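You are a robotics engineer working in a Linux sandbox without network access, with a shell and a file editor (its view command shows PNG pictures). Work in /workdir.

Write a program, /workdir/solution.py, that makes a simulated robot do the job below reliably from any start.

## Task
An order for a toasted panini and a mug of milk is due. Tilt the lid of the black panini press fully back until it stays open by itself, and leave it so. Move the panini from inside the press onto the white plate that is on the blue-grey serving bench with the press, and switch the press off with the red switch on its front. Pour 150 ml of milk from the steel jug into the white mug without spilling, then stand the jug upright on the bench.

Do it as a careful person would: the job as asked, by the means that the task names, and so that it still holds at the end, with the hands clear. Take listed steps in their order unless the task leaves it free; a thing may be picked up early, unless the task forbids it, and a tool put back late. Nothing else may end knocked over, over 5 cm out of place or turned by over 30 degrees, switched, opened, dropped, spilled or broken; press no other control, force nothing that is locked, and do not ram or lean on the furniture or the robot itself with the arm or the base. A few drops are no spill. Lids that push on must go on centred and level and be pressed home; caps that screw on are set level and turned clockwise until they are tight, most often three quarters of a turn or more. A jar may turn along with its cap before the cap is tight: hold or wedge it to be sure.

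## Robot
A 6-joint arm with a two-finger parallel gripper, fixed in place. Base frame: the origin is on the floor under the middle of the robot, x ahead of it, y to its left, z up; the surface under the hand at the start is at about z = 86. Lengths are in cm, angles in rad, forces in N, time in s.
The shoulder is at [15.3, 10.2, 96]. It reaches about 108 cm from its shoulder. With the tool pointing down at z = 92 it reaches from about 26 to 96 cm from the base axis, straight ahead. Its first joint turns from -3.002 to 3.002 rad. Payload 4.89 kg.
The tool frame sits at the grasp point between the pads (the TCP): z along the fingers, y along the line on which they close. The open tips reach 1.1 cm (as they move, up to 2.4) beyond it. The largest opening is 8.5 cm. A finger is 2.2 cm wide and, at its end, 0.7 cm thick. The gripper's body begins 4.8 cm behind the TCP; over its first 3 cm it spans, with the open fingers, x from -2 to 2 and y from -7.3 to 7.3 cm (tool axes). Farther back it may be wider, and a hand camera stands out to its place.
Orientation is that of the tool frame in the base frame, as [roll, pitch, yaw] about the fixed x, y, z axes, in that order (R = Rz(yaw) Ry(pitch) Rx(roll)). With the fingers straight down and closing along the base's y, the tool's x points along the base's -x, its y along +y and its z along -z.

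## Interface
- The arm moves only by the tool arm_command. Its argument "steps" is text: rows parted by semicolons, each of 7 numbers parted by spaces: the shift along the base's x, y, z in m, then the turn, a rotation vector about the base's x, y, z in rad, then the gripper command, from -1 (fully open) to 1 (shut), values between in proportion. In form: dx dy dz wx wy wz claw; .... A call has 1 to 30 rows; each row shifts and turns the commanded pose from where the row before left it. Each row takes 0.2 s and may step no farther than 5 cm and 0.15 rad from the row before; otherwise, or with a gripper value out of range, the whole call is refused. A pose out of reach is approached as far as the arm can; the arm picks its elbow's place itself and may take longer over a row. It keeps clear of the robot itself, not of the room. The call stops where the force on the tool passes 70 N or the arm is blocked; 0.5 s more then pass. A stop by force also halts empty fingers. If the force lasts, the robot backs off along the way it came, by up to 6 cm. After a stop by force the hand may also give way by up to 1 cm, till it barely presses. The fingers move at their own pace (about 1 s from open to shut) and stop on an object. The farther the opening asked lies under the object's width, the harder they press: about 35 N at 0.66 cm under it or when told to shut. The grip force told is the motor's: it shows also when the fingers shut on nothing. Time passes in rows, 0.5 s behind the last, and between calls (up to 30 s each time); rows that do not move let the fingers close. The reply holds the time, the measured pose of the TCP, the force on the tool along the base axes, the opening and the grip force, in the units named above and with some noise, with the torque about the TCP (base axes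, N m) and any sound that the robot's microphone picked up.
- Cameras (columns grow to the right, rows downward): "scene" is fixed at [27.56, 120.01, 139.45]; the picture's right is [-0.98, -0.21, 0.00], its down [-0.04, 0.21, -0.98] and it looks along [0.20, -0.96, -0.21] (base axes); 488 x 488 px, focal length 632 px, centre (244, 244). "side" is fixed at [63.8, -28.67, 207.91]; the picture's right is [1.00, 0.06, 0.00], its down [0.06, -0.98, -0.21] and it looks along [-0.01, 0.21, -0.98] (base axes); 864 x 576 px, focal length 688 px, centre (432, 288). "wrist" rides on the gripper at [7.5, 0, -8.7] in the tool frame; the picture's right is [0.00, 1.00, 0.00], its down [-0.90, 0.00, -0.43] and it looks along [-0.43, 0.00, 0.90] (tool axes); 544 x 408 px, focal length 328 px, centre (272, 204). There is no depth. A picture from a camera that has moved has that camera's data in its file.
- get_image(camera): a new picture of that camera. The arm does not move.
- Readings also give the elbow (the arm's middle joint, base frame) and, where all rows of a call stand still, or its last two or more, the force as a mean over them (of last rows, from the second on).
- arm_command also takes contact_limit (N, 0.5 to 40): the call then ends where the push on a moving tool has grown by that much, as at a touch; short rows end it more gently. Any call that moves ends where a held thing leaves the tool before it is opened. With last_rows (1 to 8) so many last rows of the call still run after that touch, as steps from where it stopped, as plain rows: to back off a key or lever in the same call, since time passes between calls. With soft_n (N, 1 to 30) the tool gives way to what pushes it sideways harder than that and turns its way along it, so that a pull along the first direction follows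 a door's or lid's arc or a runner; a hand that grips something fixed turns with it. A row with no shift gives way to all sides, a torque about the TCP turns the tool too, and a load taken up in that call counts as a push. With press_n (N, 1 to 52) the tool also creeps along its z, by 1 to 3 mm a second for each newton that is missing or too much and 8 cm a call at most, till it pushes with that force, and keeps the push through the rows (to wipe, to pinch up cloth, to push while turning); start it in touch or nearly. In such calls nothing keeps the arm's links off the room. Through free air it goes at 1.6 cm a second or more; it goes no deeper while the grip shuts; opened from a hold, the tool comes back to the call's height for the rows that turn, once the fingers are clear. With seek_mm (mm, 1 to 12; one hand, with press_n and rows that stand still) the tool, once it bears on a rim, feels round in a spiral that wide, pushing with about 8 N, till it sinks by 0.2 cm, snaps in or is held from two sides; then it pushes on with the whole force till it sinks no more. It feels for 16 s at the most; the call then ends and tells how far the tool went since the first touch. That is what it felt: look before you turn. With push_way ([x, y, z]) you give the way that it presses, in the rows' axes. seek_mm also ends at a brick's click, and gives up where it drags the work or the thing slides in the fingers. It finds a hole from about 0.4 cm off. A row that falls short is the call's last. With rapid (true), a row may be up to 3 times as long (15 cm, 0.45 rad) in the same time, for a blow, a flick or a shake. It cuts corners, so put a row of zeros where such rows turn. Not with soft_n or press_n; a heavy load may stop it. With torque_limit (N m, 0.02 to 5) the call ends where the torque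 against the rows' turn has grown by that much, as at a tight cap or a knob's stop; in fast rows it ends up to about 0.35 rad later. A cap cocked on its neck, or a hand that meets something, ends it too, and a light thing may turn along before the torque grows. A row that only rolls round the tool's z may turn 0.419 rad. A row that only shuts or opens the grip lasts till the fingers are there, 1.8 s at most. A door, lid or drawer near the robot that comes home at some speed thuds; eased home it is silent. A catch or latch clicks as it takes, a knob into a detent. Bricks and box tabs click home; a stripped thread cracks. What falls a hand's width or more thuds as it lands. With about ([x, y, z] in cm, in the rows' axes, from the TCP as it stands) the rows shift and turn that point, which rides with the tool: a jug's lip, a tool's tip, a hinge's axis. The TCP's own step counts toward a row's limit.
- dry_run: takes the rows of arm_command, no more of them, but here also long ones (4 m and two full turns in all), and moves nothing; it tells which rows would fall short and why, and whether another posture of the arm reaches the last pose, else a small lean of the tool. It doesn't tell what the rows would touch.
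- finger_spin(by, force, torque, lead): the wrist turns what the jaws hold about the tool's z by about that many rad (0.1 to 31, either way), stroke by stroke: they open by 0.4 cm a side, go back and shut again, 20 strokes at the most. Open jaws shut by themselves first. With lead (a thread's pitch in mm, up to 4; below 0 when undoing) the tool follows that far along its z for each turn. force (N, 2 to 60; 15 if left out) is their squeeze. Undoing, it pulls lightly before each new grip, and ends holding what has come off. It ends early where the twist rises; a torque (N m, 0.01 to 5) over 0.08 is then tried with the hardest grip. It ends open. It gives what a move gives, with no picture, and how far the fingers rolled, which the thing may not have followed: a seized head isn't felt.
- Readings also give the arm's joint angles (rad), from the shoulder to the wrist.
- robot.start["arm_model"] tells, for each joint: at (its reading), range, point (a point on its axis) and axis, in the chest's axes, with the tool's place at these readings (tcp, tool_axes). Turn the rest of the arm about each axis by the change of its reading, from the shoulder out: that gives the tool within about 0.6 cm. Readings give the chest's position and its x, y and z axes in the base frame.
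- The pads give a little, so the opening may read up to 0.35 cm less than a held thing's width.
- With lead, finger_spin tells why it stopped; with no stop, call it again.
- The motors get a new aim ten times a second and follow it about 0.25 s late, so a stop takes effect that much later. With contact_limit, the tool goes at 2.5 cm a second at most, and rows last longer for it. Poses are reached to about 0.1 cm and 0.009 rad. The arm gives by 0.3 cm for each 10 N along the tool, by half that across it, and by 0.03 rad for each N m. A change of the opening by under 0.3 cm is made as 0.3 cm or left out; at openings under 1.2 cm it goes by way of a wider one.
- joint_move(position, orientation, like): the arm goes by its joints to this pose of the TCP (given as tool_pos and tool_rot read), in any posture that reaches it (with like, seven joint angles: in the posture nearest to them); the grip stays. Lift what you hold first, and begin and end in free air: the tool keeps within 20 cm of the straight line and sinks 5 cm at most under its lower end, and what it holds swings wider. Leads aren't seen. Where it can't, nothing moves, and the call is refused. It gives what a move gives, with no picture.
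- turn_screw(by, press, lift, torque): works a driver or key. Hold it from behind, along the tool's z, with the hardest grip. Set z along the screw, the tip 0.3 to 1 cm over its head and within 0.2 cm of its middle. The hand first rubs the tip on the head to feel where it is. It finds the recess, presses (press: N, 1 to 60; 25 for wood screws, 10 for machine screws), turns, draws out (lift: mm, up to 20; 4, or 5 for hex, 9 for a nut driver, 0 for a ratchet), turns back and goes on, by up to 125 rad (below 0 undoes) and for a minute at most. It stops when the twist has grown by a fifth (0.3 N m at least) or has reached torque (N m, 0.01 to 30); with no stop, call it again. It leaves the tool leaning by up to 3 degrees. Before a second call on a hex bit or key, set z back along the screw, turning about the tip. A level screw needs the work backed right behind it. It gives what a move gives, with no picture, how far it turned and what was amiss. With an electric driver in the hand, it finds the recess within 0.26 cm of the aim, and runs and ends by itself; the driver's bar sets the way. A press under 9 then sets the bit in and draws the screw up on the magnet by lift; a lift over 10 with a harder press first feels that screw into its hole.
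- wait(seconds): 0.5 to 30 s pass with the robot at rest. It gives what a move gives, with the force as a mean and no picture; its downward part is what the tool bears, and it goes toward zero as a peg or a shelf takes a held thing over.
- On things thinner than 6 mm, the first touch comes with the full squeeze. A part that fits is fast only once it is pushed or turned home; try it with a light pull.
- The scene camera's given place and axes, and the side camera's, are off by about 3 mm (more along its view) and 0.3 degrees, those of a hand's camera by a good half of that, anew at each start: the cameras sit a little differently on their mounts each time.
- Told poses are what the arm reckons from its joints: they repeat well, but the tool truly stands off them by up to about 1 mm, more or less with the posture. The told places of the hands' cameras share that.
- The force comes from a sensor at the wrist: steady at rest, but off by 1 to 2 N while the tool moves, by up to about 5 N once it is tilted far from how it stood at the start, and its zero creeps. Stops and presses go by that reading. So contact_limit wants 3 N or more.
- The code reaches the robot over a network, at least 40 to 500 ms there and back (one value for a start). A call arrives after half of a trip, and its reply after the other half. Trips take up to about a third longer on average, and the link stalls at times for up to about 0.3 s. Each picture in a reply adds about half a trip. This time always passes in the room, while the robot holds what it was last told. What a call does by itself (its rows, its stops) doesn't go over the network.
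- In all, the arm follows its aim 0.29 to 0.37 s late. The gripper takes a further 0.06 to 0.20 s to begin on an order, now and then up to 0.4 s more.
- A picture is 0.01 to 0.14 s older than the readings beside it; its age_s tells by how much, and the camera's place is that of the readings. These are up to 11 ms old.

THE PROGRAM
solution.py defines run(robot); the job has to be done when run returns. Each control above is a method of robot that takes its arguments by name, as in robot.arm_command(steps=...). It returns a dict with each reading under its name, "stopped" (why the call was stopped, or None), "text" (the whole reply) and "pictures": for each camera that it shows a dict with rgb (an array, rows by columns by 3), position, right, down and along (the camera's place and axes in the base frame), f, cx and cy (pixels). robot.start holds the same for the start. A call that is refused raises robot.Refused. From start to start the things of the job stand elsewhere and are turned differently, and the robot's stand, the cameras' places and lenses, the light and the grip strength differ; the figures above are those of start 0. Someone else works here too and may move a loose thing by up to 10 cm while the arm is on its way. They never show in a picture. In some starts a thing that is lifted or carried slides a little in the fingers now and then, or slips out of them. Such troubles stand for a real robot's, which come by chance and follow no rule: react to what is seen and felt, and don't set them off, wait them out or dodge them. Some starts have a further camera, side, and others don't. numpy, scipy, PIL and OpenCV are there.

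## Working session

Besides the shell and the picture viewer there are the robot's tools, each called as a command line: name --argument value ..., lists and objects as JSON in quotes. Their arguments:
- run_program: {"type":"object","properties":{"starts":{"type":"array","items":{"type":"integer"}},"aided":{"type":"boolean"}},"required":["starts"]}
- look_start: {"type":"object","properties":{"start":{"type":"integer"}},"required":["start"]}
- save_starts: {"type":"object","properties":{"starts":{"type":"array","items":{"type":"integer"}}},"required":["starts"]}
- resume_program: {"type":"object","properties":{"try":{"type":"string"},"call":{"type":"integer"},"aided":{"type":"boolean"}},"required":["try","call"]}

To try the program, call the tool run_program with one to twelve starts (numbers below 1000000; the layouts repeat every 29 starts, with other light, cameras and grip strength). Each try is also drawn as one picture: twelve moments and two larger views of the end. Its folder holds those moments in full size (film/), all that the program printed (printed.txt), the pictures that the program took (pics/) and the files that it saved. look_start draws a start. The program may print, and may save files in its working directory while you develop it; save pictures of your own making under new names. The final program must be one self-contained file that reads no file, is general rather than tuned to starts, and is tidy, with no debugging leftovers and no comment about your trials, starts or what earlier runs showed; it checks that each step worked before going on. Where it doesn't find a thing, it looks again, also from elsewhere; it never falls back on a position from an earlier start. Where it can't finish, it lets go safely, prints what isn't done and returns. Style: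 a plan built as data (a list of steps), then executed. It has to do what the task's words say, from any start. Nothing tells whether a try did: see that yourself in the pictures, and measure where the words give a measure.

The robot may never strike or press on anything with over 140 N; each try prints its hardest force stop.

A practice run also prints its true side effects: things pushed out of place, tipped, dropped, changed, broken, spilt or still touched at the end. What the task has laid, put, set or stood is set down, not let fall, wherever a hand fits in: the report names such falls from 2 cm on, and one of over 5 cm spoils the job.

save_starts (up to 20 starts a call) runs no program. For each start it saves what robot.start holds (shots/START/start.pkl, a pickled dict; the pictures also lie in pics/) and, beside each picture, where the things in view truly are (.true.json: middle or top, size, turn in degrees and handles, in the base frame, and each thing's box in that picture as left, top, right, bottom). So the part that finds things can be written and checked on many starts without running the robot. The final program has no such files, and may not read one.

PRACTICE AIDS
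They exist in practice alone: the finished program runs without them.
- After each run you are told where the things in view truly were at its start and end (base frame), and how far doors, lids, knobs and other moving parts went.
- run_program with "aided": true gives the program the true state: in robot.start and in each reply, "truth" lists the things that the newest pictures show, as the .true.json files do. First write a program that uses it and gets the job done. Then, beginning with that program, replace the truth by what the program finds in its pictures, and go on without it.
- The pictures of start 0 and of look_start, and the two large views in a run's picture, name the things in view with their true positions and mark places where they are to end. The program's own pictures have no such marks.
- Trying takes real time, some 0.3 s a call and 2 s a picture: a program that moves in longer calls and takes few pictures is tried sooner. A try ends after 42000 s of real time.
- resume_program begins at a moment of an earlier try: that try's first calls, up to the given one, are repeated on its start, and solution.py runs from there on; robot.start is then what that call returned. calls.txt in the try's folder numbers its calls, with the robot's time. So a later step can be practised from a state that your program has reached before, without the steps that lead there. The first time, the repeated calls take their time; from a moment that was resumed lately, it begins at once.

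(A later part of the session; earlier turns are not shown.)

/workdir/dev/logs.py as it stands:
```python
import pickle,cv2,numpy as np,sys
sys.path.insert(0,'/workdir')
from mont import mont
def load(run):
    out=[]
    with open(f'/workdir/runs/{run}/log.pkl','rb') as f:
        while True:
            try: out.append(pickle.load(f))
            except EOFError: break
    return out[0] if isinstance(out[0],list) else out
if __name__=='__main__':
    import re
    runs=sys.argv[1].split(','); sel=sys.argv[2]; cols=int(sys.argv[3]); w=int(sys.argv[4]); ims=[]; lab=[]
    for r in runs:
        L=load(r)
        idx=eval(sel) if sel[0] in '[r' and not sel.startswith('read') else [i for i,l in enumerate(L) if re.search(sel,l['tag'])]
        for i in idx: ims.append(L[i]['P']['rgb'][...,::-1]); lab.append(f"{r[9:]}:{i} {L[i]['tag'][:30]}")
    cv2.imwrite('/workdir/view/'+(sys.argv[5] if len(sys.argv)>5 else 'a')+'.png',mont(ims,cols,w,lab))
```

```bash
cd /workdir && sed -n 380,740p src/e_job.py
```

```text
            self.arm.move(goal.raised(3), step=2)
            self.check_held()
            seen = self.spot('plate', self.look(), 4.0)
            if seen is not None and seen.distance(plate) < 1.0:
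                break
            self.arm.move(goal.raised(11), step=2)
        else:
            raise Trouble('the plate did not stay where it was seen')
        for _ in range(3):
            if not self.arm.feel(goal.raised(-1.2), 3) or self.arm.pose.pos[2] < goal.pos[2] + 0.5:
                break
        self.release()

    def turn_panini_over(self):
        self.upside_down = False
        panini, blocks = self.locate('panini'), self.blocks(['panini', 'plate'])
        ways = [turning_over(panini @ Pose(rot=turn(z=end)), roll, twist)
                for end, roll, twist in product((0, np.pi), (0, np.pi), (np.pi, -np.pi))]
        way = best_of([(way, path_clearance(way, blocks)) for way in ways], 0.0)
        if way is None:
            raise Trouble('there is no room to turn the panini over')
        self.travel(way[0].raised(10))
        self.arm.move(way[0].raised(3.3))
        self.arm.feel(way[0], 4, step=0.35)
        self.squeeze_gently(PANINI_WIDTH - 0.15, force=5.2)
        if not self.arm.send(self.arm.steps_through(way[1:-2])):
            self.arm.feel(way[-1], 4)
        self.arm.grip(FULL_OPENING)
        self.arm.move(self.arm.pose.raised(10), step=2)

    def serve_panini(self):
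        if self.upside_down:
            self.turn_panini_over()
            return
        if self.held != 'panini':
            self.locate('plate')
            self.take_panini()
        self.put_panini()

    def panini_is_served(self):
        """Whether the panini lies on the middle of the plate, and has not rolled over in a fall."""
        panini, view = self.locate('panini'), self.look()
        if panini.distance(self.spot('plate', view, 14.0) or self.locate('plate')) > 3.5:
            return False
        self.upside_down = bool(cheese_side(view, panini) * self.cheese < 0)
        return not self.upside_down

    # -- the switch

    def see_switch(self):
        """The rocker's pose, and whether the lamp beside it is lit."""
        press = self.things['press']
        for back, side in ((14, 0), (19, 0), (14, -5), (14, 5)):
            view = self.look_from([camera_pose(press(LAMP + [-back, side, 24]), press(LAMP + [-1, side, 0]))])
            rocker, lit = find_switch(view, press) if view else (None, False)
            if rocker:
                return rocker, lit
        raise Trouble('the switch was not found')

    def switch_off(self):
        rocker, lit = self.see_switch()
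        if not lit:
            return
        rot = axes([np.sin(22 * DEG), 0, -np.cos(22 * DEG)], [-1, 0, 0])
        tip = rot @ [-1.1, 0, 2.4]
        before, pressed = (rocker @ Pose([x, 0, 0.6] - tip, rot) for x in (-2.0, 0.9))
        self.arm.opening = 0.0
        self.travel(before.raised(12))
        self.arm.move(before.raised(2), step=3)
        self.arm.move(before, step=1)
        self.arm.feel(pressed, self.switch_force, step=0.15)
        self.switch_force = min(1.45 * self.switch_force, 40.0)
        self.arm.move(before, step=1)
        self.arm.move(before.raised(12), step=3)
        self.arm.opening = FULL_OPENING

    def press_is_off(self):
        return not self.see_switch()[1]

    # -- the jug

    def measure(self, vessel, least, most):
        """Millilitres in the standing jug or mug, from slanted looks at its inner wall."""
        pose = self.locate(vessel)
        mouth = pose.pos + INSIDE[vessel][0, -1] * UP
        poses = [camera_pose(mouth - 8.5 * heading(way) + 13.6 * UP, mouth - 1.5 * UP, heading(way))
                 for way in np.arctan2(pose.pos[1], pose.pos[0]) + np.array([-145, -55, 35, 125]) * DEG]
        views = [self.look_from([pose]) for pose in poses]
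        amount = milk_in(vessel, [view for view in views if view], pose, least, most)
        if amount is None:
            raise Trouble('the level in the %s could not be seen' % vessel)
        return amount

    def take_jug(self):
        jug = self.things['jug']
        # The body is round, so the hand may sit a little askew where its last joint needs that.
        for skew in (0, 4, -4, 8, -8, 12, -12):
            offset = Pose(rot=turn(z=skew * DEG)) @ JUG_GRIP
            if path_clearance([(jug @ offset).raised(h) for h in (8, 4, 0)], self.blocks(['jug'])) > 0.3:
                break
        else:
            raise Trouble('the jug stands where the hand cannot take it')
        self.arm.opening = FULL_OPENING
        self.travel((jug @ offset).raised(8))
        seen = self.spot('jug', self.look(), 3.0)
        if seen is None or seen.distance(jug) > 0.8:
            raise Trouble('the jug has moved')
        jug = self.things['jug'] = Pose(seen.pos, jug.rot)
        grip = jug @ offset
        self.arm.move(grip.raised(6), step=2)
        touched = self.arm.feel(grip.raised(1), 3, step=0.5) or self.arm.feel(grip.raised(-0.7), 3, step=0.25)
        settled = touched and self.arm.pose.pos[2] < grip.pos[2] + 0.15
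        if not settled or jug_in_hand(self.look(), self.arm.pose.inverse() @ jug, loose=False) is None:
            self.arm.move(grip.raised(8), step=2)
            raise Trouble('the fingers did not settle round the jug')
        self.arm.grip(0.0)
        self.arm.wait(0.5)
        self.held, self.grasp, self.jug_home = 'jug', self.arm.pose.inverse() @ jug, jug
        self.seat = None if self.hand_is_empty() else jug_in_hand(self.look(), self.grasp, loose=False)
        self.seat_width = self.arm.width
        if self.seat is None:
            self.release()
            raise Trouble('the jug does not sit in the hand as it should')
        self.arm.move(self.arm.pose.raised(2.2), step=0.6)

    def jug_has_slid(self, view):
        """Whether the jug has shifted in the fingers; if so, the grasp is corrected."""
        self.check_held()
        seat = jug_in_hand(view, self.seat, loose=True)
        if seat is None:
            return True
        # The jug tapers, so a true slide along it also shows in the opening.
        slack = 0.35 if abs(self.arm.width - self.seat_width) > 0.05 else 0.7
        swung = seat.rot[:, 2] @ self.seat.rot[:, 2] < np.cos(2.5 * DEG)
        if not swung and np.linalg.norm(seat(JUG_LIP) - self.seat(JUG_LIP)) < slack:
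            return False
        self.grasp = seat @ self.seat.inverse() @ self.grasp
        self.seat, self.seat_width = seat, self.arm.width
        return True

    def plan_carry(self, goal, budget=np.inf):
        """Cost and tool poses of the best free way for the jug to a pose."""
        start, blocks, load = self.arm.pose @ self.grasp, self.blocks(), self.load()
        ends = [path_clearance([self.holding_at(pose)], blocks, load) for pose in (start, goal)]
        wanted = min(2.0, *ends) - 0.4
        for cost, way in carries(start, goal):
            if cost >= budget:
                break
            poses = [self.holding_at(pose) for pose in way]
            if path_clearance(poses[::2] + poses[-1:], blocks, load) >= wanted > -np.inf:
                return cost, poses
        return np.inf, None

    def plan_pour(self, ready, last):
        """The best way to pour up to the tilt `last`, and the tool poses that lead to its start."""
        mug, blocks, load = self.things['mug'], self.blocks(), self.load()
        toward = np.arctan2(*(mug.pos - (self.arm.pose @ self.grasp).pos)[1::-1])
        best = (np.inf, None)
        for aside in sorted(np.arange(-180, 180, 10) * DEG, key=abs):
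            for lift in (2.0, 4.5, 7.0):
                pour = Pour(mug, toward + aside, lift, ready)
                poses = [self.holding_at(pour.jug_at(tilt)) for tilt in np.linspace(0, last, 16)]
                if path_clearance(poses, blocks, load) < 0.4:
                    continue
                room = path_clearance(poses, self.blocks(['mug']), load)
                handle = abs(wrapped(pour.direction + np.pi - mug.yaw))
                overhang = max(0.0, min(mug.pos[0], self.jug_home.pos[0]) - pour.jug_at(0).pos[0])
                cost = 1.5 * lift + 2 * abs(aside) + overhang + 4 * max(0.0, 2.5 - room) + 20 * max(0.0, 1.2 - handle)
                more, way = self.plan_carry(pour.jug_at(0), best[0] - cost)
                if cost + more < best[0]:
                    best = (cost + more, (pour, way))
        if best[1] is None:
            raise Trouble('there is no free way to pour into the mug')
        return best[1]

    def mug_is_in_place(self):
        """With the jug beside or over the mug, see that both are where they should be."""
        view, mug = self.look(), self.things['mug']
        if self.jug_has_slid(view):
            raise Trouble('the jug has slid in the fingers')
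        seen = self.spot('mug', view, 3.0)
        return seen is not None and seen.distance(mug) < 0.8

    def tilt_jug(self, goal, rate):
        """Tilt the jug along the planned pour, by `rate` for each row, as far as the arm can follow."""
        rot = (self.arm.pose @ self.grasp).rot
        now = np.arctan2(rot[:, 2] @ heading(self.pour.direction), rot[2, 2])
        tilts = np.linspace(now, goal, int(abs(goal - now) / rate) + 2)[1:]
        ways = [[self.holding_at(self.pour.jug_at(tilt).raised(lift)) for tilt in tilts]
                for lift in ((0,) if goal > now else (0, 1, 2, 4, 6, 8))]
        ways = [list(takewhile(lambda pose: reachable(pose) is not None, way)) for way in ways]
        # On the way back after a slide, the hand may need more height to clear the mug.
        self.arm.follow(max(ways, key=lambda way: min(0.2, path_clearance(way, self.blocks(), self.load()))), step=1.2)

    def bring_jug_over_mug(self, ready, last):
        """Bring the lip over the mug with no milk running yet, following the mug if that has been moved."""
        for _ in range(4):
            pour, way = self.plan_pour(ready, last)
            self.arm.follow(way)
            if self.mug_is_in_place():
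                self.pour = pour._replace(mug=self.things['mug'])
                self.tilt_jug(ready, 2.5 * DEG)
                if self.mug_is_in_place():
                    return
                self.right_jug()
            self.locate('mug')
        raise Trouble('the mug did not stay where it was seen')

    def right_jug(self):
        """Tilt the jug back from a pour until it is upright."""
        if self.jug_has_slid(self.look()):
            self.poured_in_full = False
        if (self.arm.pose @ self.grasp).rot[2, 2] < np.cos(self.pour.ready + 2 * DEG):
            self.tilt_jug(self.pour.ready, 1.5 * DEG)
            if self.jug_has_slid(self.look()):
                self.poured_in_full = False
        self.tilt_jug(0.0, 3 * DEG)
        self.pour = None

    def places_for_jug(self):
        """Where the jug came from, then other free places from which it could be taken again."""
        home, blocks = self.jug_home, self.blocks()
        if clearance(placed(home, LOADS['jug']), self.blocks(['utensils'])) > 1.0:
            yield home
        # The bench reaches at least as far as the things that stand on it.
        xs, ys, _ = np.transpose([home.pos, self.things['mug'].pos, self.things['plate'].pos])
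        spots = [home.pos[:2], *product(min(xs) + np.arange(0, 25, 4), np.arange(max(ys), min(ys), -4))]
        places = [standing(x, y, home.yaw + spin) for x, y in spots for spin in np.arange(-150, 181, 30) * DEG]
        for place in sorted(places, key=lambda place: place.distance(home) + 6 * abs(wrapped(place.yaw - home.yaw))):
            if clearance(placed(place, LOADS['jug']), blocks) > 3.0:
                if path_clearance([(place @ JUG_GRIP).raised(h) for h in (8, 0)], blocks) > 1.0:
                    yield place

    def way_to_stand_jug(self):
        """The first place for the jug that the hand can get it to, and the way there."""
        blocks = self.blocks(['utensils'])
        places = (place for place in self.places_for_jug()
                  if path_clearance([self.holding_at(place.raised(h)) for h in (8, 0)], blocks) > 0.2)
        for place in islice(places, 20):
            way = self.plan_carry(place.raised(2.2))[1]
            if way is not None:
                return place, way
        raise Trouble('there is no free place for the jug')

    def stand_jug(self):
        if self.held != 'jug':
            return
        if self.pour:
            self.right_jug()
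        self.jug_has_slid(self.look())
        place, way = self.way_to_stand_jug()
        self.arm.follow(way)
        if self.jug_has_slid(self.look()):
            self.arm.move(self.holding_at(place.raised(2)), step=1, swing_step=0.04)
        for depth in (0.8, 1.6):
            if self.arm.feel(self.holding_at(place.raised(-depth)), 4, step=0.25):
                break
        self.release()

    def jug_stands(self):
        return self.held is None and self.locate('jug') is not None

    def pour_milk(self):
        """Tilt the jug until it keeps only the milk that is to spare."""
        if self.milk_is_poured():
            return
        if self.spare is None:
            self.spare = self.measure('jug', MILK_ML - 20, 330.0) - MILK_ML
        self.locate('mug')
        self.locate('jug')
        brink = tilt_that_leaves(self.spare + MILK_ML - self.in_mug) - 10 * DEG
        ready, last = min(brink, 48 * DEG), tilt_that_leaves(self.spare)
        self.take_jug()
        self.bring_jug_over_mug(ready, last + 2 * DEG)
        self.gauged = False
        if brink > ready + 3 * DEG:
            self.tilt_jug(brink, 2 * DEG)
        self.tilt_jug(last, DEG)
        self.arm.wait(3)
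        self.poured_in_full = True
        self.stand_jug()

    def milk_is_poured(self):
        self.stand_jug()
        if not self.gauged:
            self.in_mug, self.gauged = self.measure('mug', self.in_mug - 5, MILK_ML + 40), True
            if self.poured_in_full:
                # The jug held less than it seemed to.
                self.spare -= np.clip(MILK_ML - self.in_mug, 0.0, 5.0)
            self.poured_in_full = False
        return self.in_mug > MILK_ML - MILK_SHORTFALL

    # -- ending and starting over

    def recover(self):
        """After trouble, draw back from what has slipped, and stand the jug down to take it anew."""
        if self.held:
            self.arm.wait(1.5)
            if self.hand_is_empty():
                self.release()
            self.stand_jug()

    def let_go(self):
        """Lower whatever is still held until it rests, and let go of it."""
        if self.held:
            if self.pour:
                self.right_jug()
            height = (self.arm.pose @ self.grasp).pos[2] - BENCH
            self.arm.feel(self.arm.pose.raised(-height - 1), 4, step=0.5)
            self.release()
        self.withdraw()

    def withdraw(self):
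        self.travel(camera_pose(np.array([46.0, 0.0, BENCH + 45]), [46.0, 0.0, BENCH]))


Step = namedtuple('Step', 'what act check tries')

PLAN = [
    Step('align the camera', Job.align_camera, None, 2),
    Step('find the things on the bench', Job.survey, None, 2),
    Step('tilt the lid fully back', Job.open_lid, Job.lid_is_open, 3),
    Step('move the panini onto the plate', Job.serve_panini, Job.panini_is_served, 9),
    Step('switch the press off', Job.switch_off, Job.press_is_off, 4),
    Step('pour the milk into the mug', Job.pour_milk, Job.milk_is_poured, 14),
    Step('stand the jug on the bench', Job.stand_jug, Job.jug_stands, 2),
    Step('take the hand clear', Job.withdraw, None, 2),
]


def succeeds(job, what, *actions):
    """Run the actions in turn; tells whether they all ran without trouble and no check failed."""
    try:
        return all(action(job) in (None, True) for action in actions if action)
    except (Trouble, job.robot.Refused) as trouble:
        print('%s: %s' % (what, trouble))
        return False


def attempt(job, step):
    """Do a step until its check passes; tells whether it did."""
    for _ in range(step.tries):
        if succeeds(job, step.what, step.act, step.check):
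            return True
        succeeds(job, 'recover', Job.recover)
    return False


def run(robot):
    job = Job(robot)
    for index, step in enumerate(PLAN):
        if not attempt(job, step):
            succeeds(job, 'let go', Job.let_go)
            print('NOT DONE: ' + '; '.join(later.what for later in PLAN[index:]))
            return
        print('done: ' + step.what)
    print('The mug holds about %.0f ml.' % job.in_mug)
```

```bash
cd /workdir && cat src/c_milk.py src/d_vision.py
```

```text
# ---------------------------------------------------------------- the milk

# The insides of the two vessels: heights over the base, and the radius at each.
INSIDE = {'jug': np.array([[0.4, 1.5, 4.1, 7.0, 10.0, JUG_HEIGHT], [4.15, 4.16, 4.0, 3.7, 3.35, 3.4]]),
          'mug': np.array([[0.5, MUG_HEIGHT], [3.3, MUG_BORE]])}
POUR_SILL = np.array([4.25, 0.0, 11.2])
POUR_HEAD = 0.29  # how high the milk stands over the sill when the stream thins out
MENISCUS = 0.18


def bore(vessel, height):
    return np.interp(height, *INSIDE[vessel])


def milk_under(vessel, point, tilt=0.0):
    """Millilitres in a tilted vessel when the milk's surface goes through a point of it."""
    edges = np.linspace(*INSIDE[vessel][0, [0, -1]], 1001)
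    heights = (edges[1:] + edges[:-1]) / 2
    radii = bore(vessel, heights)
    shore = point[0] + (heights - point[2]) / np.tan(max(tilt, 1e-6))
    half = np.arccos(np.clip(shore / radii, -1, 1))
    return float(np.sum(radii ** 2 * (half - np.sin(half) * np.cos(half))) * (edges[1] - edges[0]))


def tilt_that_leaves(millilitres):
    """The tilt at which the jug keeps this much and no more."""
    tilts = np.arange(92, 15, -1.0) * DEG
    kept = [milk_under('jug', POUR_SILL + turn(y=-tilt) @ (POUR_HEAD * UP), tilt) for tilt in tilts]
    return float(np.interp(millilitres, kept, tilts))


class Pour(namedtuple('Pour', 'mug direction lift ready')):
    """A way to pour: the jug starts `lift` over the bench, and its lip is over the mug by the tilt `ready`."""

    def jug_at(self, tilt):
        gap = np.interp(tilt, [10 * DEG, self.ready], [MUG_RADIUS + 1.6, 1.3])
        wall_room = ((MUG_RADIUS - gap) * np.cos(tilt) + 0.3) / max(np.sin(tilt), 0.1)
        camera_room = 3.5 - 6.7 * np.cos(tilt)
        height = max(self.lift + JUG_HEIGHT * np.cos(tilt), MUG_HEIGHT + max(2.2, wall_room, camera_room))
        rot = turn(z=self.direction) @ turn(y=tilt)
        return Pose(self.mug.pos - gap * heading(self.direction) + height * UP - rot @ JUG_LIP, rot)


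# ---------------------------------------------------------------- vision

def box_corners(xs, ys, zs):
    return np.array([[x, y, z] for x in xs for y in ys for z in zs], float)


def circle(radius, height, angles):
    """Points of a level circle, and their outward normals."""
    normals = np.column_stack([np.cos(angles), np.sin(angles), np.zeros(len(angles))])
    return np.reshape(radius, (-1, 1)) * normals + height * UP, normals


def around(count):
    return (np.arange(count) + 0.5) * 2 * np.pi / count - np.pi


def segment(start, end, normal, count):
    return np.linspace(start, end, count), np.tile(np.array(normal, float), (count, 1))


def joined(*outlines):
    return tuple(np.vstack(part) for part in zip(*outlines))


def both_sides(*outlines):
    """The outlines together with their mirror images in y."""
    points, normals = joined(*outlines)
    return joined((points, normals), (points * [1, -1, 1], normals * [1, -1, 1]))


def jug_rim(angles):
    """The teardrop that the jug's rim makes, at angles from the spout."""
    near = [circle(np.interp(np.abs(a) / DEG, *JUG_RIM), JUG_HEIGHT, a)[0]
            for a in (angles - 0.03, angles, angles + 0.03)]
    normals = np.cross(near[2] - near[0], UP)
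    return near[1], normals / np.linalg.norm(normals, axis=1, keepdims=True)


def on_lid(angle, outline):
    """An outline of the lid, given from the hinge, in the press's frame."""
    return HINGE + outline[0] @ turn(y=angle).T, outline[1] @ turn(y=angle).T


# Distance of the jug's rim from its axis, by degrees from the spout.
JUG_RIM = np.array([[0, 5, 10, 15, 20, 25, 30, 35, 45, 180],
                    [4.35, 4.3, 4.15, 3.96, 3.77, 3.63, 3.53, 3.47, 3.44, 3.44]])
JUG_HANDLE_EDGES = both_sides(segment([-4.4, 0.7, 9.5], [-6.2, 0.7, 9.5], [0, 1, 0], 5),
                              segment([-6.6, 0.7, 9.2], [-7.6, 0.7, 8.2], [0, 1, 0], 4))
FINGER_PADS = both_sides(segment([-1.1, FULL_OPENING / 2, -1.6], [-1.1, FULL_OPENING / 2, 0.6], [-1, 0, 0], 10),
                         segment([-0.7, FULL_OPENING / 2, 1.1], [0.7, FULL_OPENING / 2, 1.1], [0, 0, 1], 10))
MUG_HANDLE_TOP = segment([4.7, 0, 8.2], [6.8, 0, 7.6], [0, 1, 0], 6)
SHUT_PRESS = both_sides(on_lid(11.5 * DEG, segment([-21, 14.4, 4], [-10, 14.4, 4], [0, 1, 0], 8)),
                        segment([-30.15, 0.5, 14.4], [-30.15, 8, 14.4], [-1, 0, 0], 10),
                        segment([-29.7, 9.7, 14.3], [-28.6, 10.8, 14.3], [-0.7, 0.7, 0], 3),
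                        segment([-27.2, 11.7, 14.2], [-25, 11.7, 13.8], [0, 1, 0], 4),
                        segment([-23.55, 12.2, 12.5], [-23.55, 13, 12.5], [-1, 0, 0], 2))
LID_UNDERSIDE = both_sides(segment([-22, 14, 1], [-4, 14, 1], [0, 1, 0], 12),
                           segment([-24.3, 1, 1], [-24.3, 13, 1], [-1, 0, 0], 4),
                           segment([-23.2, 1, 1], [-23.2, 13, 1], [-1, 0, 0], 4),
                           segment([-1.5, 8.5, 0], [-1.5, 13, 0], [1, 0, 0], 3))
PANINI_OUTLINE = both_sides(segment([-11, 3.1, 2], [11, 3.1, 2], [0, 1, 0], 12),
                            segment([13.5, 0.3, 2.7], [13.2, 1.6, 2.7], [1, 0, 0], 4),
                            segment([-13.5, 0.3, 2.7], [-13.2, 1.6, 2.7], [-1, 0, 0], 4))


class View:
    """A wrist picture that can be probed at points in space; hidden points give NaN."""

    def __init__(self, picture, tool, mount, width, held, grasp):
        self.tool = tool
        self.camera = tool @ mount
        self.focal, self.centre = picture['f'], np.array([picture['cx'], picture['cy']]) - 0.5
        self.rgb = cv2.GaussianBlur(np.asarray(picture['rgb'], np.float32), (0, 0), 0.7)
        red, green, blue = np.moveaxis(self.rgb, 2, 0)
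        self.bare_shade = np.log(self.rgb.mean(axis=2) + 25)
        hidden = np.zeros(red.shape, np.uint8)
        for corners in self.hand_parts(width) + self.load_parts(held, grasp):
            cv2.fillConvexPoly(hidden, cv2.convexHull(self.pixels(tool(corners)).astype(np.int32)), 1)
        self.shade = np.where(hidden, np.nan, self.bare_shade).astype(np.float32)
        self.warmth = np.where(hidden, np.nan, (red - blue) / (red + blue + 80)).astype(np.float32)
        self.redness = np.where(hidden, np.nan, (red - green) / (red + green + 30)).astype(np.float32)

    @staticmethod
    def hand_parts(width):
        half, tip = width / 2, np.interp(width, [0, 5, FULL_OPENING], [2.7, 2.3, 1.4])
        parts = [box_corners((-1.4, 1.4), (half - 0.3, half + 1.7), (tip - 4.2, tip)),
                 np.vstack([box_corners((-2, 2), (half - 0.2, half + 3.4), (tip - 4.2, tip - 5)),
                            box_corners((-2, 2), (1.5, 7.3), (-6.0,))])]
        return parts + [part * [1, -1, 1] for part in parts]

    @staticmethod
    def load_parts(held, grasp):
        if held == 'panini':
            return [grasp(box_corners((-7, 7), (-3.3, 3.3), (0.5, 3.2)))]
        if held == 'jug':
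            points, normals = jug_rim(around(36))
            return [grasp(np.vstack([points + 0.2 * normals, circle(JUG_RADIUS, 0, around(18))[0]]))]
        return []

    def pixels(self, points):
        local = (points - self.camera.pos.astype(np.float32)) @ self.camera.rot.astype(np.float32)
        return (self.focal * local[..., :2] / np.maximum(local[..., 2:], 0.5) + self.centre).astype(np.float32)

    def probe(self, image, points):
        """Values of an image where the points (rows by columns by 3) show."""
        return cv2.remap(image, self.pixels(points), None, cv2.INTER_LINEAR, borderValue=(np.nan,) * 4)


# Judges give, for an outline laid at many poses, how well each of its points agrees with a view.

def across(view, image, place, outline, *offsets):
    points, normals = outline
    return [view.probe(image, place(points + offset * normals)) for offset in offsets]


def tint(points, image):
    return lambda view, place: view.probe(getattr(view, image), place(points))


def edge(outline, width, contrast, image='shade'):
    """Higher inside the outline than outside; a negative contrast asks for the opposite."""
    def judge(view, place):
        inner, outer = across(view, getattr(view, image), place, outline, -width, width)
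        return np.tanh((inner - outer) / contrast)
    return judge


def ridge(outline, width, contrast):
    """Brighter on the outline than on both sides of it."""
    def judge(view, place):
        inner, middle, outer = across(view, view.shade, place, outline, -width, 0, width)
        return np.tanh((middle - np.maximum(inner, outer)) / contrast)
    return judge


def seam(outline, width, contrast, image='shade'):
    """Changing across the outline, in whichever way, more than along it."""
    sideways = (outline[0], np.cross(outline[1], UP))

    def judge(view, place):
        inner, middle, outer = across(view, getattr(view, image), place, outline, -width, 0, width)
        back, ahead = across(view, getattr(view, image), place, sideways, -width, width)
        return (np.tanh((np.abs(middle - inner) + np.abs(middle - outer)) / contrast)
                - np.tanh((np.abs(middle - back) + np.abs(middle - ahead)) / contrast))
    return judge


def streak(outline, width, contrast):
    """A thin line or an edge of any kind, also on what the hand holds."""
    def judge(view, place):
        steps = np.abs(np.diff(across(view, view.bare_shade, place, outline, *np.linspace(-width, width, 5)), axis=0))
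        return np.tanh(np.tensordot([0.3, 0.5, 0.5, 0.3], steps, 1) / contrast)
    return judge


def agreement(views, judges, base, changes, share):
    """Mean verdict for each change (shift, rotation vector) of a pose; at least a share must be in view."""
    scores = []
    for chunk in np.array_split(changes, len(changes) // 4000 + 1):
        rots = (base.rot @ Rotation.from_rotvec(chunk[:, 3:]).as_matrix()).transpose(0, 2, 1).astype(np.float32)
        origins = base(chunk[:, :3])[:, None].astype(np.float32)

        def place(points):
            return points.astype(np.float32) @ rots + origins

        verdicts = np.hstack([judge(view, place) for view in views for judge in judges])
        seen = np.isfinite(verdicts).sum(axis=1)
        scores.append(np.nansum(verdicts, axis=1) / np.maximum(seen, share * verdicts.shape[1] / len(views)))
    return np.concatenate(scores)


def grid(spans, steps):
    ranges = [np.arange(-round(span / step), round(span / step) + 1) * step if step else [0.0]
              for span, step in zip(spans, steps)]
    return np.stack(np.meshgrid(*ranges, indexing='ij'), axis=-1).reshape(-1, 6)


def changed(pose, change):
    return pose @ Pose(change[:3], turn(*change[3:]))


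def fit(views, judges, guess, spans, steps, share=0.7, halvings=3):
    """The pose near a guess that agrees best with the views, and its score.

    Spans and steps are for x, y, z and the turns about them, in the guess's frame."""
    changes = grid(spans, steps)
    for level in range(2 * halvings + 1):
        scores = agreement(views, judges, guess, changes, share)
        best = changes[np.argmax(scores)]
        finer = np.array(steps) / 2 ** (level // 2 + 1)
        changes = best + grid(finer, finer)
    return changed(guess, best), float(scores.max())


def flat(x, y, yaw=0.0):
    return (x, y, 0.0, 0.0, 0.0, yaw)


def candidates(views, judges, near, reach, step, share, count=4):
    """The best places on the bench, well apart, for a round outline."""
    changes = grid(flat(min(reach, 26.0), reach), flat(step, step))
    base = standing(*near.pos[:2])
    scores = agreement(views, judges, base, changes, share)
    found = []
    for _ in range(count):
        best = changes[np.argmax(scores)]
        found.append(changed(base, best))
        scores[np.hypot(*(changes - best)[:, :2].T) < 2.5] = -np.inf
    return found


def best_of(fits, least):
    pose, score = max(fits, key=lambda item: item[1], default=(None, -np.inf))
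    return pose if score > least else None


def pixel_size(views, place):
    """How many cm a pixel covers at a place, in the nearest view."""
    return min(np.linalg.norm(view.camera.pos - place) / view.focal for view in views)


def finger_offset(view):
    """How far the open fingers show off their true place, in the tool frame; None if they do not show."""
    pose = view.tool
    for width, span in ((0.3, 0.8), (0.12, 0.25)):
        pose, score = fit([view], [edge(FINGER_PADS, width, -0.6, 'bare_shade')], pose,
                          (span, span, span, 0, 0, 0), (span / 8, span / 8, span / 8, 0, 0, 0), halvings=2)
    return (view.tool.inverse() @ pose).pos if score > 0.55 else None


def find_plate(views, near, reach, things):
    rim = circle(PLATE_RADIUS - 0.05, PLATE_HEIGHT - 0.1, around(48))
    share = 0.3 if len(views) == 1 else 0.7
    fits = [fit(views, [edge(rim, 0.25, 0.5)], place, flat(0.6, 0.6), flat(0.2, 0.2), share)
            for place in candidates(views, [edge(rim, 0.6, 0.5)], near, reach, 0.6, share)]
    return best_of(fits, 0.55)


def mug_judges(count):
    return [ridge(circle((MUG_RADIUS + MUG_BORE) / 2, MUG_HEIGHT - 0.1, around(count)), 0.45, 0.12),
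            edge(circle(MUG_RADIUS, MUG_HEIGHT - 0.2, around(count)), 0.25, 0.3)]


def find_mug(views, near, reach, things):
    share = 0.35 if len(views) == 1 else 0.7
    mug = best_of([fit(views, mug_judges(72), place, flat(0.3, 0.3), flat(0.1, 0.1), share)
                   for place in candidates(views, mug_judges(24), near, reach, 0.3, share)], 0.33)
    if mug is None:
        return None
    turned, score = fit(views, [ridge(MUG_HANDLE_TOP, 1.1, 0.3)], mug,
                        flat(0, 0, np.pi), flat(0, 0, 4 * DEG), halvings=1)
    return turned if score > 0.5 else Pose(mug.pos, near.rot)


def jug_judges(width):
    rim = jug_rim(around(48))
    return [seam(rim, width, 0.4), edge(rim, 0.3, 0.04, 'warmth'), seam(JUG_HANDLE_EDGES, 0.25, 0.4)]


def find_jug(views, near, reach, things):
    ring = circle(JUG_RIM[1, -1], JUG_HEIGHT, around(24))
    coarse = [seam(ring, 0.3, 0.3), edge(ring, 0.5, 0.04, 'warmth')]
    fine = jug_judges(max(0.15, 1.6 * pixel_size(views, near.pos + JUG_HEIGHT * UP)))
    mouth = [tint(circle(2.0, JUG_HEIGHT, around(12))[0], 'warmth')]
    fits = []
    for place in candidates(views, coarse, near, reach, 0.3, 0.7, count=6):
        colour = agreement(views, mouth, place, np.zeros((1, 6)), 0.5)
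        if colour[0] < 0.22 and ('mug' not in things or place.distance(things['mug']) > MUG_RADIUS + JUG_RADIUS - 1):
            fits.append(fit(views, fine, place, flat(0.6, 0.6, np.pi), flat(0.12, 0.12, 5 * DEG)))
    return best_of(fits, 0.35)


def find_press(views, near, reach, things):
    bar = near @ Pose([-BAR_REACH, 0, 0])
    outline = (SHUT_PRESS[0] + [BAR_REACH, 0, 0], SHUT_PRESS[1])
    bar, _ = fit(views, [edge(outline, 0.9, -0.25)], bar,
                 flat(reach, reach, 10 * DEG), flat(0.6, 0.6, 5 * DEG), halvings=1)
    bar, score = fit(views, [edge(outline, 0.25, -0.3)], bar, flat(0.8, 0.8, 3 * DEG), flat(0.1, 0.1, 0.5 * DEG))
    return best_of([(bar @ Pose([BAR_REACH, 0, 0]), score)], 0.4)


def lid_angle(view, press):
    """How far the raised lid is tilted back, or None if its underside does not show."""
    def score(angle):
        judges = [edge(on_lid(angle, LID_UNDERSIDE), 0.4, -0.3)]
        return fit([view], judges, press, (0, 1, 0.6, 0, 0, 0), (0, 0.2, 0.2, 0, 0, 0), halvings=0)[1]

    return best_of([(angle, score(angle)) for angle in np.arange(60, 111, 2) * DEG], 0.35)


def find_switch(view, press):
    """Pose of the red rocker, or None, and whether the lamp beside it is lit."""
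    face = box_corners((-0.4, 0, 0.4), (-0.45, 0, 0.45), (0,))
    judges = [tint(face, 'redness'), edge(circle(0.75, 0, around(12)), 0.3, 0.3, 'redness')]
    rocker = best_of([fit([view], judges, press @ Pose(SWITCH), flat(2.5, 1.5), flat(0.1, 0.1), halvings=0)], 0.25)
    if rocker is None:
        return None, False
    spread = np.arange(-0.6, 0.61, 0.1)
    glow = view.probe(view.rgb[..., 0], rocker(LAMP - SWITCH + box_corners(spread, spread, (0,)))[None])
    return rocker, bool(np.nanmax(glow) > 120)


def support_height(place, things):
    """Height over the bench of what a panini at this place lies on."""
    if place.distance(things['press'] @ Pose(GRILL_MIDDLE)) < 11:
        return GRILL_MIDDLE[2]
    return PLATE_HEIGHT - 0.2 if place.distance(things['plate']) < PLATE_RADIUS else 0.0


def find_panini(views, near, reach, things):
    pose, spans = near, flat(reach, reach, np.pi / 2)
    for width, step in ((1.2, 1.0), (0.8, 0.5), (0.5, 0.3)):
        pose = standing(*pose.pos[:2], pose.yaw, support_height(pose, things))
        pose, score = fit(views, [edge(PANINI_OUTLINE, width, 0.12, 'warmth')], pose,
                          spans, flat(step, step, 5 * step * DEG), halvings=2)
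        spans = flat(2.0, 1.5, 5 * DEG)
    return best_of([(pose, score)], 0.4)


def lies_at(view, panini):
    """Whether both long sides of the panini show where they should."""
    judges = [edge(PANINI_OUTLINE, 0.8, 0.12, 'warmth')]
    return fit([view], judges, panini, flat(0, 0.5), flat(0, 0.25), 0.4, halvings=0)[1] > 0.65


def cheese_side(view, panini):
    """The long side of the panini along which cheese shows: 1 for +y, -1 for -y, 0 if that is not clear."""
    along, outward = np.arange(-12, 12.1, 0.25), np.arange(1.6, 3.7, 0.08)
    yellow = []
    for side in (1, -1):
        strip = box_corners(along, side * outward, (PANINI_HEIGHT / 2,)).reshape(len(along), -1, 3)
        red, green, blue = np.moveaxis(view.probe(view.rgb, panini(strip)), 2, 0)
        yellow.append(np.mean(np.max((2 * green - red - blue) / (green + 60), axis=1)))
    return np.sign(yellow[0] - yellow[1]) if abs(yellow[0] - yellow[1]) > 0.03 else 0


def jug_in_hand(view, seat, loose):
    """The held jug's pose in the tool frame, or None if its rim does not show.

    It is sought close by a seat or, if it may be loose, slid down and swung about the pads."""
    pads = Pose(JUG_HELD_AT * UP)
    points, normals = jug_rim(np.linspace(-85, 85, 69) * DEG)
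    rim = (points - pads.pos, normals)
    centre = view.tool @ seat @ pads
    if loose:
        guesses = [centre @ Pose(rot=turn(y=angle)) @ Pose(-1.4 * UP) for angle in np.arange(-56, 25, 1.5) * DEG]
        spans, steps = (0, 0, 1.8, 0, 0, 28 * DEG), (0, 0, 0.1, 0, DEG, 4 * DEG)
    else:
        guesses, spans, steps = [centre], (0.8, 0.5, 0.9, 0, 0, 12 * DEG), (0.1, 0.1, 0.15, 0, 0, 3 * DEG)
    rough = best_of([fit([view], [streak(rim, 0.14, 0.25)], guess, spans, steps, halvings=0) for guess in guesses], 0.0)
    if rough is None:
        return None
    found, score = fit([view], [streak(rim, 0.07, 0.25)], rough, 1.5 * np.array(steps), np.array(steps) / 2)
    return view.tool.inverse() @ found @ pads.inverse() if score > (0.35 if loose else 0.6) else None


def wall_lines(view, vessel, near, levels):
    """For each level, how clear a line runs there on the vessel's far inner wall; None if it does not show."""
    rim = [streak(jug_rim(around(96)), 0.12, 0.25)] if vessel == 'jug' else [
        ridge(circle((MUG_RADIUS + MUG_BORE) / 2, MUG_HEIGHT - 0.1, around(96)), 0.35, 0.12),
        edge(circle(MUG_RADIUS, MUG_HEIGHT - 0.2, around(96)), 0.12, 0.3)]
    pose = best_of([fit([view], rim, near, (0.7, 0.7, 0.6, 0, 0, 0), (0.1, 0.1, 0.2, 0, 0, 0), halvings=4)], 0.4)
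    if pose is None:
        return None
    away = -pose.inverse()(view.camera.pos)
    arc = np.arctan2(away[1], away[0]) + np.linspace(-50, 50, 81) * DEG
    wall = view.probe(view.bare_shade, pose([circle(bore(vessel, level), level, arc)[0] for level in levels]))
    slope = np.gradient(cv2.blur(wall, (9, 1)), levels, axis=0)
    return np.tanh(np.abs(slope) / 0.6).mean(axis=1)


def milk_in(vessel, views, near, least, most):
    """Millilitres in a standing vessel, between two bounds, or None if too few views show it."""
    levels = np.arange(0.2, 8.0, 0.02)
    lines = [found for found in (wall_lines(view, vessel, near, levels) for view in views) if found is not None]
    if len(lines) < 2:
        return None
    clarity = np.nansum(lines, axis=0)
    amounts = np.array([milk_under(vessel, level * UP) for level in levels])
    band = np.argmax(gaussian_filter1d(clarity, 7) * (amounts >= least) * (amounts <= most))
    if vessel == 'jug':
        return float(amounts[band])
    # On white china only the band's upper edge is sharp, and that lies a meniscus over the level.
    top = band + np.argmin(gaussian_filter1d(clarity, 7, order=1)[band:band + 25])
    return milk_under(vessel, (levels[top] - MENISCUS) * UP)


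FINDERS = {'press': find_press, 'plate': find_plate, 'mug': find_mug, 'jug': find_jug, 'panini': find_panini}
```

```bash
cd /workdir && cat runs/045_start169/printed.txt; sed -n 80,170p runs/045_start169/calls.txt | cut -c1-200; ls runs/045_start169; cat dev/hook.py; cat mont.py
```

```text
done: align the camera
done: find the things on the bench
done: tilt the lid fully back
done: move the panini onto the plate
done: switch the press off
pour the milk into the mug: the jug has slid in the fingers
pour the milk into the mug: the jug has slid in the fingers
pour the milk into the mug: the jug has slid in the fingers
pour the milk into the mug: the jug was not found
pour the milk into the mug: the jug was not found
pour the milk into the mug: the jug was not found
pour the milk into the mug: the jug was not found
pour the milk into the mug: the jug was not found
pour the milk into the mug: the jug was not found
pour the milk into the mug: the jug was not found
pour the milk into the mug: the jug was not found
pour the milk into the mug: the jug was not found
pour the milk into the mug: the jug was not found
pour the milk into the mug: the jug was not found
NOT DONE: pour the milk into the mug; stand the jug on the bench; take the hand clear
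80 159.2 s get_image
81 162.7 s arm_command
82 163.1 s get_image
83 167.1 s arm_command
84 167.4 s get_image
85 170.3 s arm_command
86 173.5 s arm_command
87 175.7 s arm_command
88 176.1 s get_image
89 178.8 s arm_command
90 180.1 s wait
91 180.4 s get_image
92 184.3 s arm_command
93 193.0 s arm_command
94 200.6 s arm_command
95 202.8 s arm_command
96 203.2 s get_image
97 206.1 s wait
98 206.4 s get_image
99 214.1 s arm_command
100 221.1 s arm_command
101 224.7 s arm_command
102 225.1 s get_image
103 227.4 s arm_command
104 229.3 s arm_command
105 230.7 s arm_command
106 232.3 s arm_command
107 233.9 s arm_command
108 237.2 s arm_command
109 237.5 s get_image
110 240.2 s arm_command
111 240.6 s get_image
112 242.9 s arm_command
113 243.2 s get_image
114 247.3 s arm_command
115 247.8 s get_image
116 250.0 s arm_command
117 253.2 s arm_command
118 255.3 s arm_command
119 255.6 s get_image
120 258.3 s arm_command
121 259.8 s wait
122 260.1 s get_image
123 262.4 s arm_command
124 270.2 s arm_command
125 277.2 s arm_command
126 278.6 s arm_command
127 279.0 s get_image
128 282.0 s wait
129 282.3 s get_image
130 289.9 s arm_command
131 296.8 s arm_command
132 298.0 s arm_command
133 298.3 s get_image
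134 301.7 s arm_command
135 303.3 s arm_command
136 304.8 s arm_command
137 306.4 s arm_command
138 309.1 s arm_command
139 309.5 s get_image
140 313.0 s arm_command
141 313.4 s get_image
142 315.8 s arm_command
143 316.1 s get_image
144 319.4 s arm_command
145 319.8 s get_image
146 322.1 s arm_command
147 325.0 s arm_command
148 327.3 s arm_command
149 327.6 s get_image
150 330.4 s arm_command
151 331.7 s wait
152 332.1 s get_image
153 334.6 s arm_command
154 343.2 s arm_command
155 349.6 s arm_command
156 350.0 s get_image
157 353.0 s wait
158 353.4 s get_image
159 361.9 s arm_command
160 368.5 s arm_command
161 368.8 s get_image
162 371.1 s arm_command
163 373.3 s arm_command
164 374.8 s arm_command
165 376.4 s arm_command
166 378.0 s arm_command
167 381.4 s arm_command
168 381.9 s get_image
169 385.4 s arm_command
170 385.8 s get_image
calls.txt
film
film.png
pics
printed.txt
solution.py

# ======== development only
import pickle, sys, time
TRUTH={}; LOG=[]
def true_pose(name,T=None):
    T=TRUTH if T is None else T
    t=T.get({'press':'panini press lid','plate':'side plate','mug':'mug','jug':'steel milk jug','panini':'cheese panini'}[name])
    if t is None: return None
    if name=='press': return standing(*t['pivot'][:2])
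    yaw=t['yaw']*DEG; c=np.array(t['centre'],float)
    if name=='plate': return standing(*c[:2])
    if name=='panini': return Pose(c-1.85*UP,turn(z=yaw+np.pi/2))
    c=c-1.9*heading(yaw)
    return standing(*c[:2],yaw+(np.pi if name=='jug' else 0))
class Spy:
    def __init__(s,r): s._r=r; s.start=r.start; s.Refused=r.Refused; s._see(r.start); s.clock=0
    def _see(s,rep):
        for t in rep.get('truth') or []: TRUTH[t['name']]=t
    def __getattr__(s,n):
        f=getattr(s._r,n)
        def g(**k):
            rep=f(**k); s._see(rep); s.clock=rep.get('clock',s.clock)
            if rep.get('heard'): print('   heard',rep['heard'],s.clock)
            if rep.get('stopped') and 'contact_limit' not in k: print('   stop',s.clock,rep['stopped'][:100],rep['tool_pos'],rep['force'])
            if 'short' in rep.get('text','') and n=='arm_command': print('   SHORT',s.clock,rep['text'][:300])
            return rep
        return g
_look=Job.look
def look(self):
    f=sys._getframe(1); names=[]
    while f and f.f_code.co_name not in ('attempt','run','succeeds','<genexpr>'):
        n=f.f_code.co_name
        if n=='locate': n+=':'+f.f_locals['name']
        if n=='measure': n+=':'+f.f_locals['vessel']
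        if n not in('look_from','<listcomp>','g','_meas'): names.append(n)
        f=f.f_back
    pic=self.robot.get_image(camera='wrist')['pictures']['wrist']
    keep={k:TRUTH[k] for k in ('panini press lid','side plate','mug','steel milk jug','cheese panini','panini press switch') if k in TRUTH}
    LOG.append(dict(tag='<'.join(names),P=pic,p=self.arm.pose.pos,R=self.arm.pose.rot,width=self.arm.width,held=self.held,grasp=(self.grasp.pos,self.grasp.rot),truth=keep,clock=self.robot.clock,
                    things={k:(v.pos,v.rot) for k,v in self.things.items()},squeeze=self.arm.squeeze,mount=self.mount.pos))
    with open('log.pkl','ab') as o: pickle.dump(LOG.pop(),o)
    return View(pic,self.arm.pose,self.mount,self.arm.width,self.held,self.grasp)
Job.look=look
def _trace(cls,name,show=lambda self,r:''):
    f=getattr(cls,name)
    def g(self,*a,**k):
        r=f(self,*a,**k); print('  ',name,self.robot.clock,show(self,r)); return r
    setattr(cls,name,g)
_trace(Job,'squeeze_gently',lambda s,r:(s.arm.width,s.arm.squeeze))
_wp=Job.way_to_panini
def _way(self):
    r=_wp(self)
    if r[1]: print('lean',round(r[1]/DEG),r[0].pos.round(1))
    return r
Job.way_to_panini=_way
_m=Job.measure
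def _meas(self,v,a,b):
    r=_m(self,v,a,b); print('   measure',v,round(r,1),self.robot.clock); return r
Job.measure=_meas
_sl=Job.jug_has_slid
def _slid(self,view,**k):
    old=self.seat; r=_sl(self,view,**k)
    if r:
        d=old.inverse()@self.seat; print('   slid',self.robot.clock,self.arm.width,(d([0,0,7])-[0,0,7]).round(2),(Rotation.from_matrix(d.rot).as_rotvec()/DEG).round(0))
    return r
Job.jug_has_slid=_slid
_tj=Job.tilt_jug
def _tilt(self,goal,rate):
    _tj(self,goal,rate)
    if rate==DEG: print('   poured to',round(goal/DEG,1),self.robot.clock,self.arm.width,self.arm.squeeze)
Job.tilt_jug=_tilt
_la=lies_at
def lies_at(view,p):
    print('   lies',round(fit([view],[edge(PANINI_OUTLINE,0.8,0.12,'warmth')],p,flat(0,0.5),flat(0,0.25),0.4,halvings=0)[1],2)); return _la(view,p)
_run=run
def run(robot):
    import builtins
    _p=builtins.print; out=[]
    globals()['print']=lambda *a: out.append(' '.join(str(x).strip() for x in a))
    try: _run(Spy(robot))
    finally: _p(' | '.join(o for o in out if not o.startswith('done')), '| DONE',sum(o.startswith('done') for o in out))
import sys,cv2,numpy as np
def mont(ims,cols,w=None,labels=None):
    h0,w0=ims[0].shape[:2]
    w=w or w0; h=int(h0*w/w0)
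    out=[]
    for i,im in enumerate(ims):
        im=cv2.resize(im,(w,h),interpolation=cv2.INTER_AREA if w<w0 else cv2.INTER_CUBIC).copy()
        if labels: cv2.putText(im,str(labels[i]),(4,16),0,0.55,(0,255,255),2)
        out.append(im)
    while len(out)%cols: out.append(np.zeros_like(out[0]))
    return np.vstack([np.hstack(out[i:i+cols]) for i in range(0,len(out),cols)])
if __name__=='__main__':
    o,cols,w=sys.argv[1],int(sys.argv[2]),int(sys.argv[3]); fs=sys.argv[4:]
    cv2.imwrite(o,mont([cv2.imread(f) for f in fs],cols,w,[f[-26:] for f in fs]))
```

```bash
cd /workdir && cat dev/t_cheese.py | head -50; cat dev/fake.py; cat dev/env.py | head -60; ls dev
```

```text
exec(open('/workdir/dev/env.py').read())
import json
from PIL import Image
def picture(f):
    j=json.load(open(f)); P={k:(np.array(v) if isinstance(v,list) else v) for k,v in j.items()}
    P['rgb']=np.array(Image.open(f.replace('.json','.png')).convert('RGB')); return P
def as_view(P):
    cam=Pose(P['position'],np.column_stack([P['right'],P['down'],P['along']])); m=Pose(CAMERA_PLACE,CAMERA_AXES)
    return View(P,cam@m.inverse(),m,8.5,None,Pose())
def filling(view,panini):
    xs,ys=np.arange(-12,12.1,.25),np.arange(1.6,3.7,.08)
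    out=[]
    for side in (1,-1):
        pts=box_corners(xs,side*ys,(1.9,)).reshape(len(xs),len(ys),3)
        red,green,blue=np.moveaxis(view.probe(view.rgb,panini(pts)),2,0)
        y=(2*green-red-blue)/(green+60)
        out.append(np.nanmean(np.nanmax(y,axis=1)))
    return out
ims=[];labs=[]
for r in sorted(glob.glob('runs/0[23][0-9]_*')):
    fs=sorted(glob.glob(r+'/pics/*_wrist.json')); row=[]
    J=[json.load(open(f)) for f in fs]
    pl=[j['position'] for j in J if abs(j['position'][2]-126)<.4 and j['position'][1]<-15 and j['along'][2]<-.99]
    if not pl or r[5:8] in ('033','034'): continue
    pl=pl[0]
    for f,j in zip(fs,J):
        z=j['position'][2]
        grill=abs(z-120.8)<.3 and j['position'][0]>70; plate=abs(z-116.8)<.3 and np.hypot(*(np.array(j['position'])-pl)[:2])<8
        if not(grill or plate): continue
        P=picture(f); v=as_view(P); h=5.8 if grill else 1.8
        c=P['position']+P['along']*(BENCH+h-z)/P['along'][2]
        things={'press':standing(c[0]+15.3 if grill else 200,c[1]),'plate':standing(*pl[:2])}
        p=find_panini([v],standing(c[0],c[1],np.pi/2,h),14,things)
        if p is None: row.append('none'); continue
        a,b=filling(v,p); row.append('%s%.0f %.3f'%('g' if grill else 'P',p.yaw/DEG,a-b))
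        
    print(r[5:],row)

FAKE=False
def setup(job):
    job.lid_up=True; job.cheese=1; job.things.update(press=standing(98.3,-7),plate=standing(37.3,-27.2),mug=standing(46.9,0.3,-143*DEG),jug=standing(42.9,31.2,169*DEG),panini=standing(68,-15,85*DEG))
PLAN=[Step('setup',setup,None,1),PLAN[3]]
import sys,glob,os,re,time
sys.path.insert(0,'/workdir/dev'); os.chdir('/workdir')
from logs import load,mont
for _f in ['src/a_head.py','src/b_arm.py','src/c_milk.py']+(['src/d_vision.py'] if os.path.exists('src/d_vision.py') else []): exec(compile(open(_f).read(),_f,'exec'))
exec(open('dev/hook.py').read().split('class Spy')[0])
def runs(*pre): return [os.path.basename(r) for p in pre for r in sorted(glob.glob(f'runs/{p}_*')) if os.path.exists(r+'/log.pkl')]
def entries(pat,*pre):
    for r in runs(*pre):
        for i,l in enumerate(load(r)):
            if re.search(pat,l['tag']): l['name']=f'{r[:3]}_{r[9:]}:{i}'; yield l
def view(l,off=0): return View(l['P'],Pose(l['p'],l['R']),Pose(l.get('mount',CAMERA_PLACE)-off,CAMERA_AXES),l['width'],l['held'],Pose(*l['grasp']))
def proj(P,X):
    d=np.asarray(X,float)-P['position']; z=d@P['along']
    return np.stack([P['cx']+P['f']*(d@P['right'])/z,P['cy']+P['f']*(d@P['down'])/z],-1)-.5
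def rect(P,pose,half,s=20,gain=1.):
    g=np.arange(-half,half,1/s); X=pose(np.stack(np.broadcast_arrays(g[None,:],-g[:,None],0.),-1))
    uv=proj(P,X).astype(np.float32); return np.clip(cv2.remap(P['rgb'][...,::-1].copy(),uv[...,0],uv[...,1],cv2.INTER_CUBIC)*gain,0,255).astype(np.uint8)
def save(ims,cols,w=None,lab=None,name='a'): cv2.imwrite(f'view/{name}.png',mont(ims,cols,w,lab))
def draw(l,pts,z=1,im=None,col=(0,255,0)):
    if im is None: im=cv2.resize(l['P']['rgb'][...,::-1].copy(),None,fx=z,fy=z,interpolation=cv2.INTER_CUBIC)
    for u,v in (proj(l['P'],pts).reshape(-1,2)+.5)*z-.5:
        if abs(u)<5000 and abs(v)<5000: cv2.circle(im,(int(round(u)),int(round(v))),1,col,-1)
    return im
base.py
collect.py
dump.py
e1.py
e10.py
e11.py
e2.py
e3.py
e4.py
e5.py
e6.py
e7.py
e8.py
e9.py
env.py
fake.py
flip1.py
flip2.py
hook.py
kin.py
layouts.pkl
lean.py
logs.py
mock.py
off.pkl
reg.pkl
slip.py
soft.py
stub_vision.py
t_cal.py
t_cheese.py
t_find.py
t_fing.py
t_fing2.py
t_hand.py
t_level.py
t_lid.py
t_m.py
t_mug.py
t_pan.py
t_place.py
t_place2.py
t_press.py
t_press2.py
t_prof.py
t_reg.py
t_reg2.py
t_rim.py
t_swing.py
t_turn.py
t_w.py
t_wall.py
```

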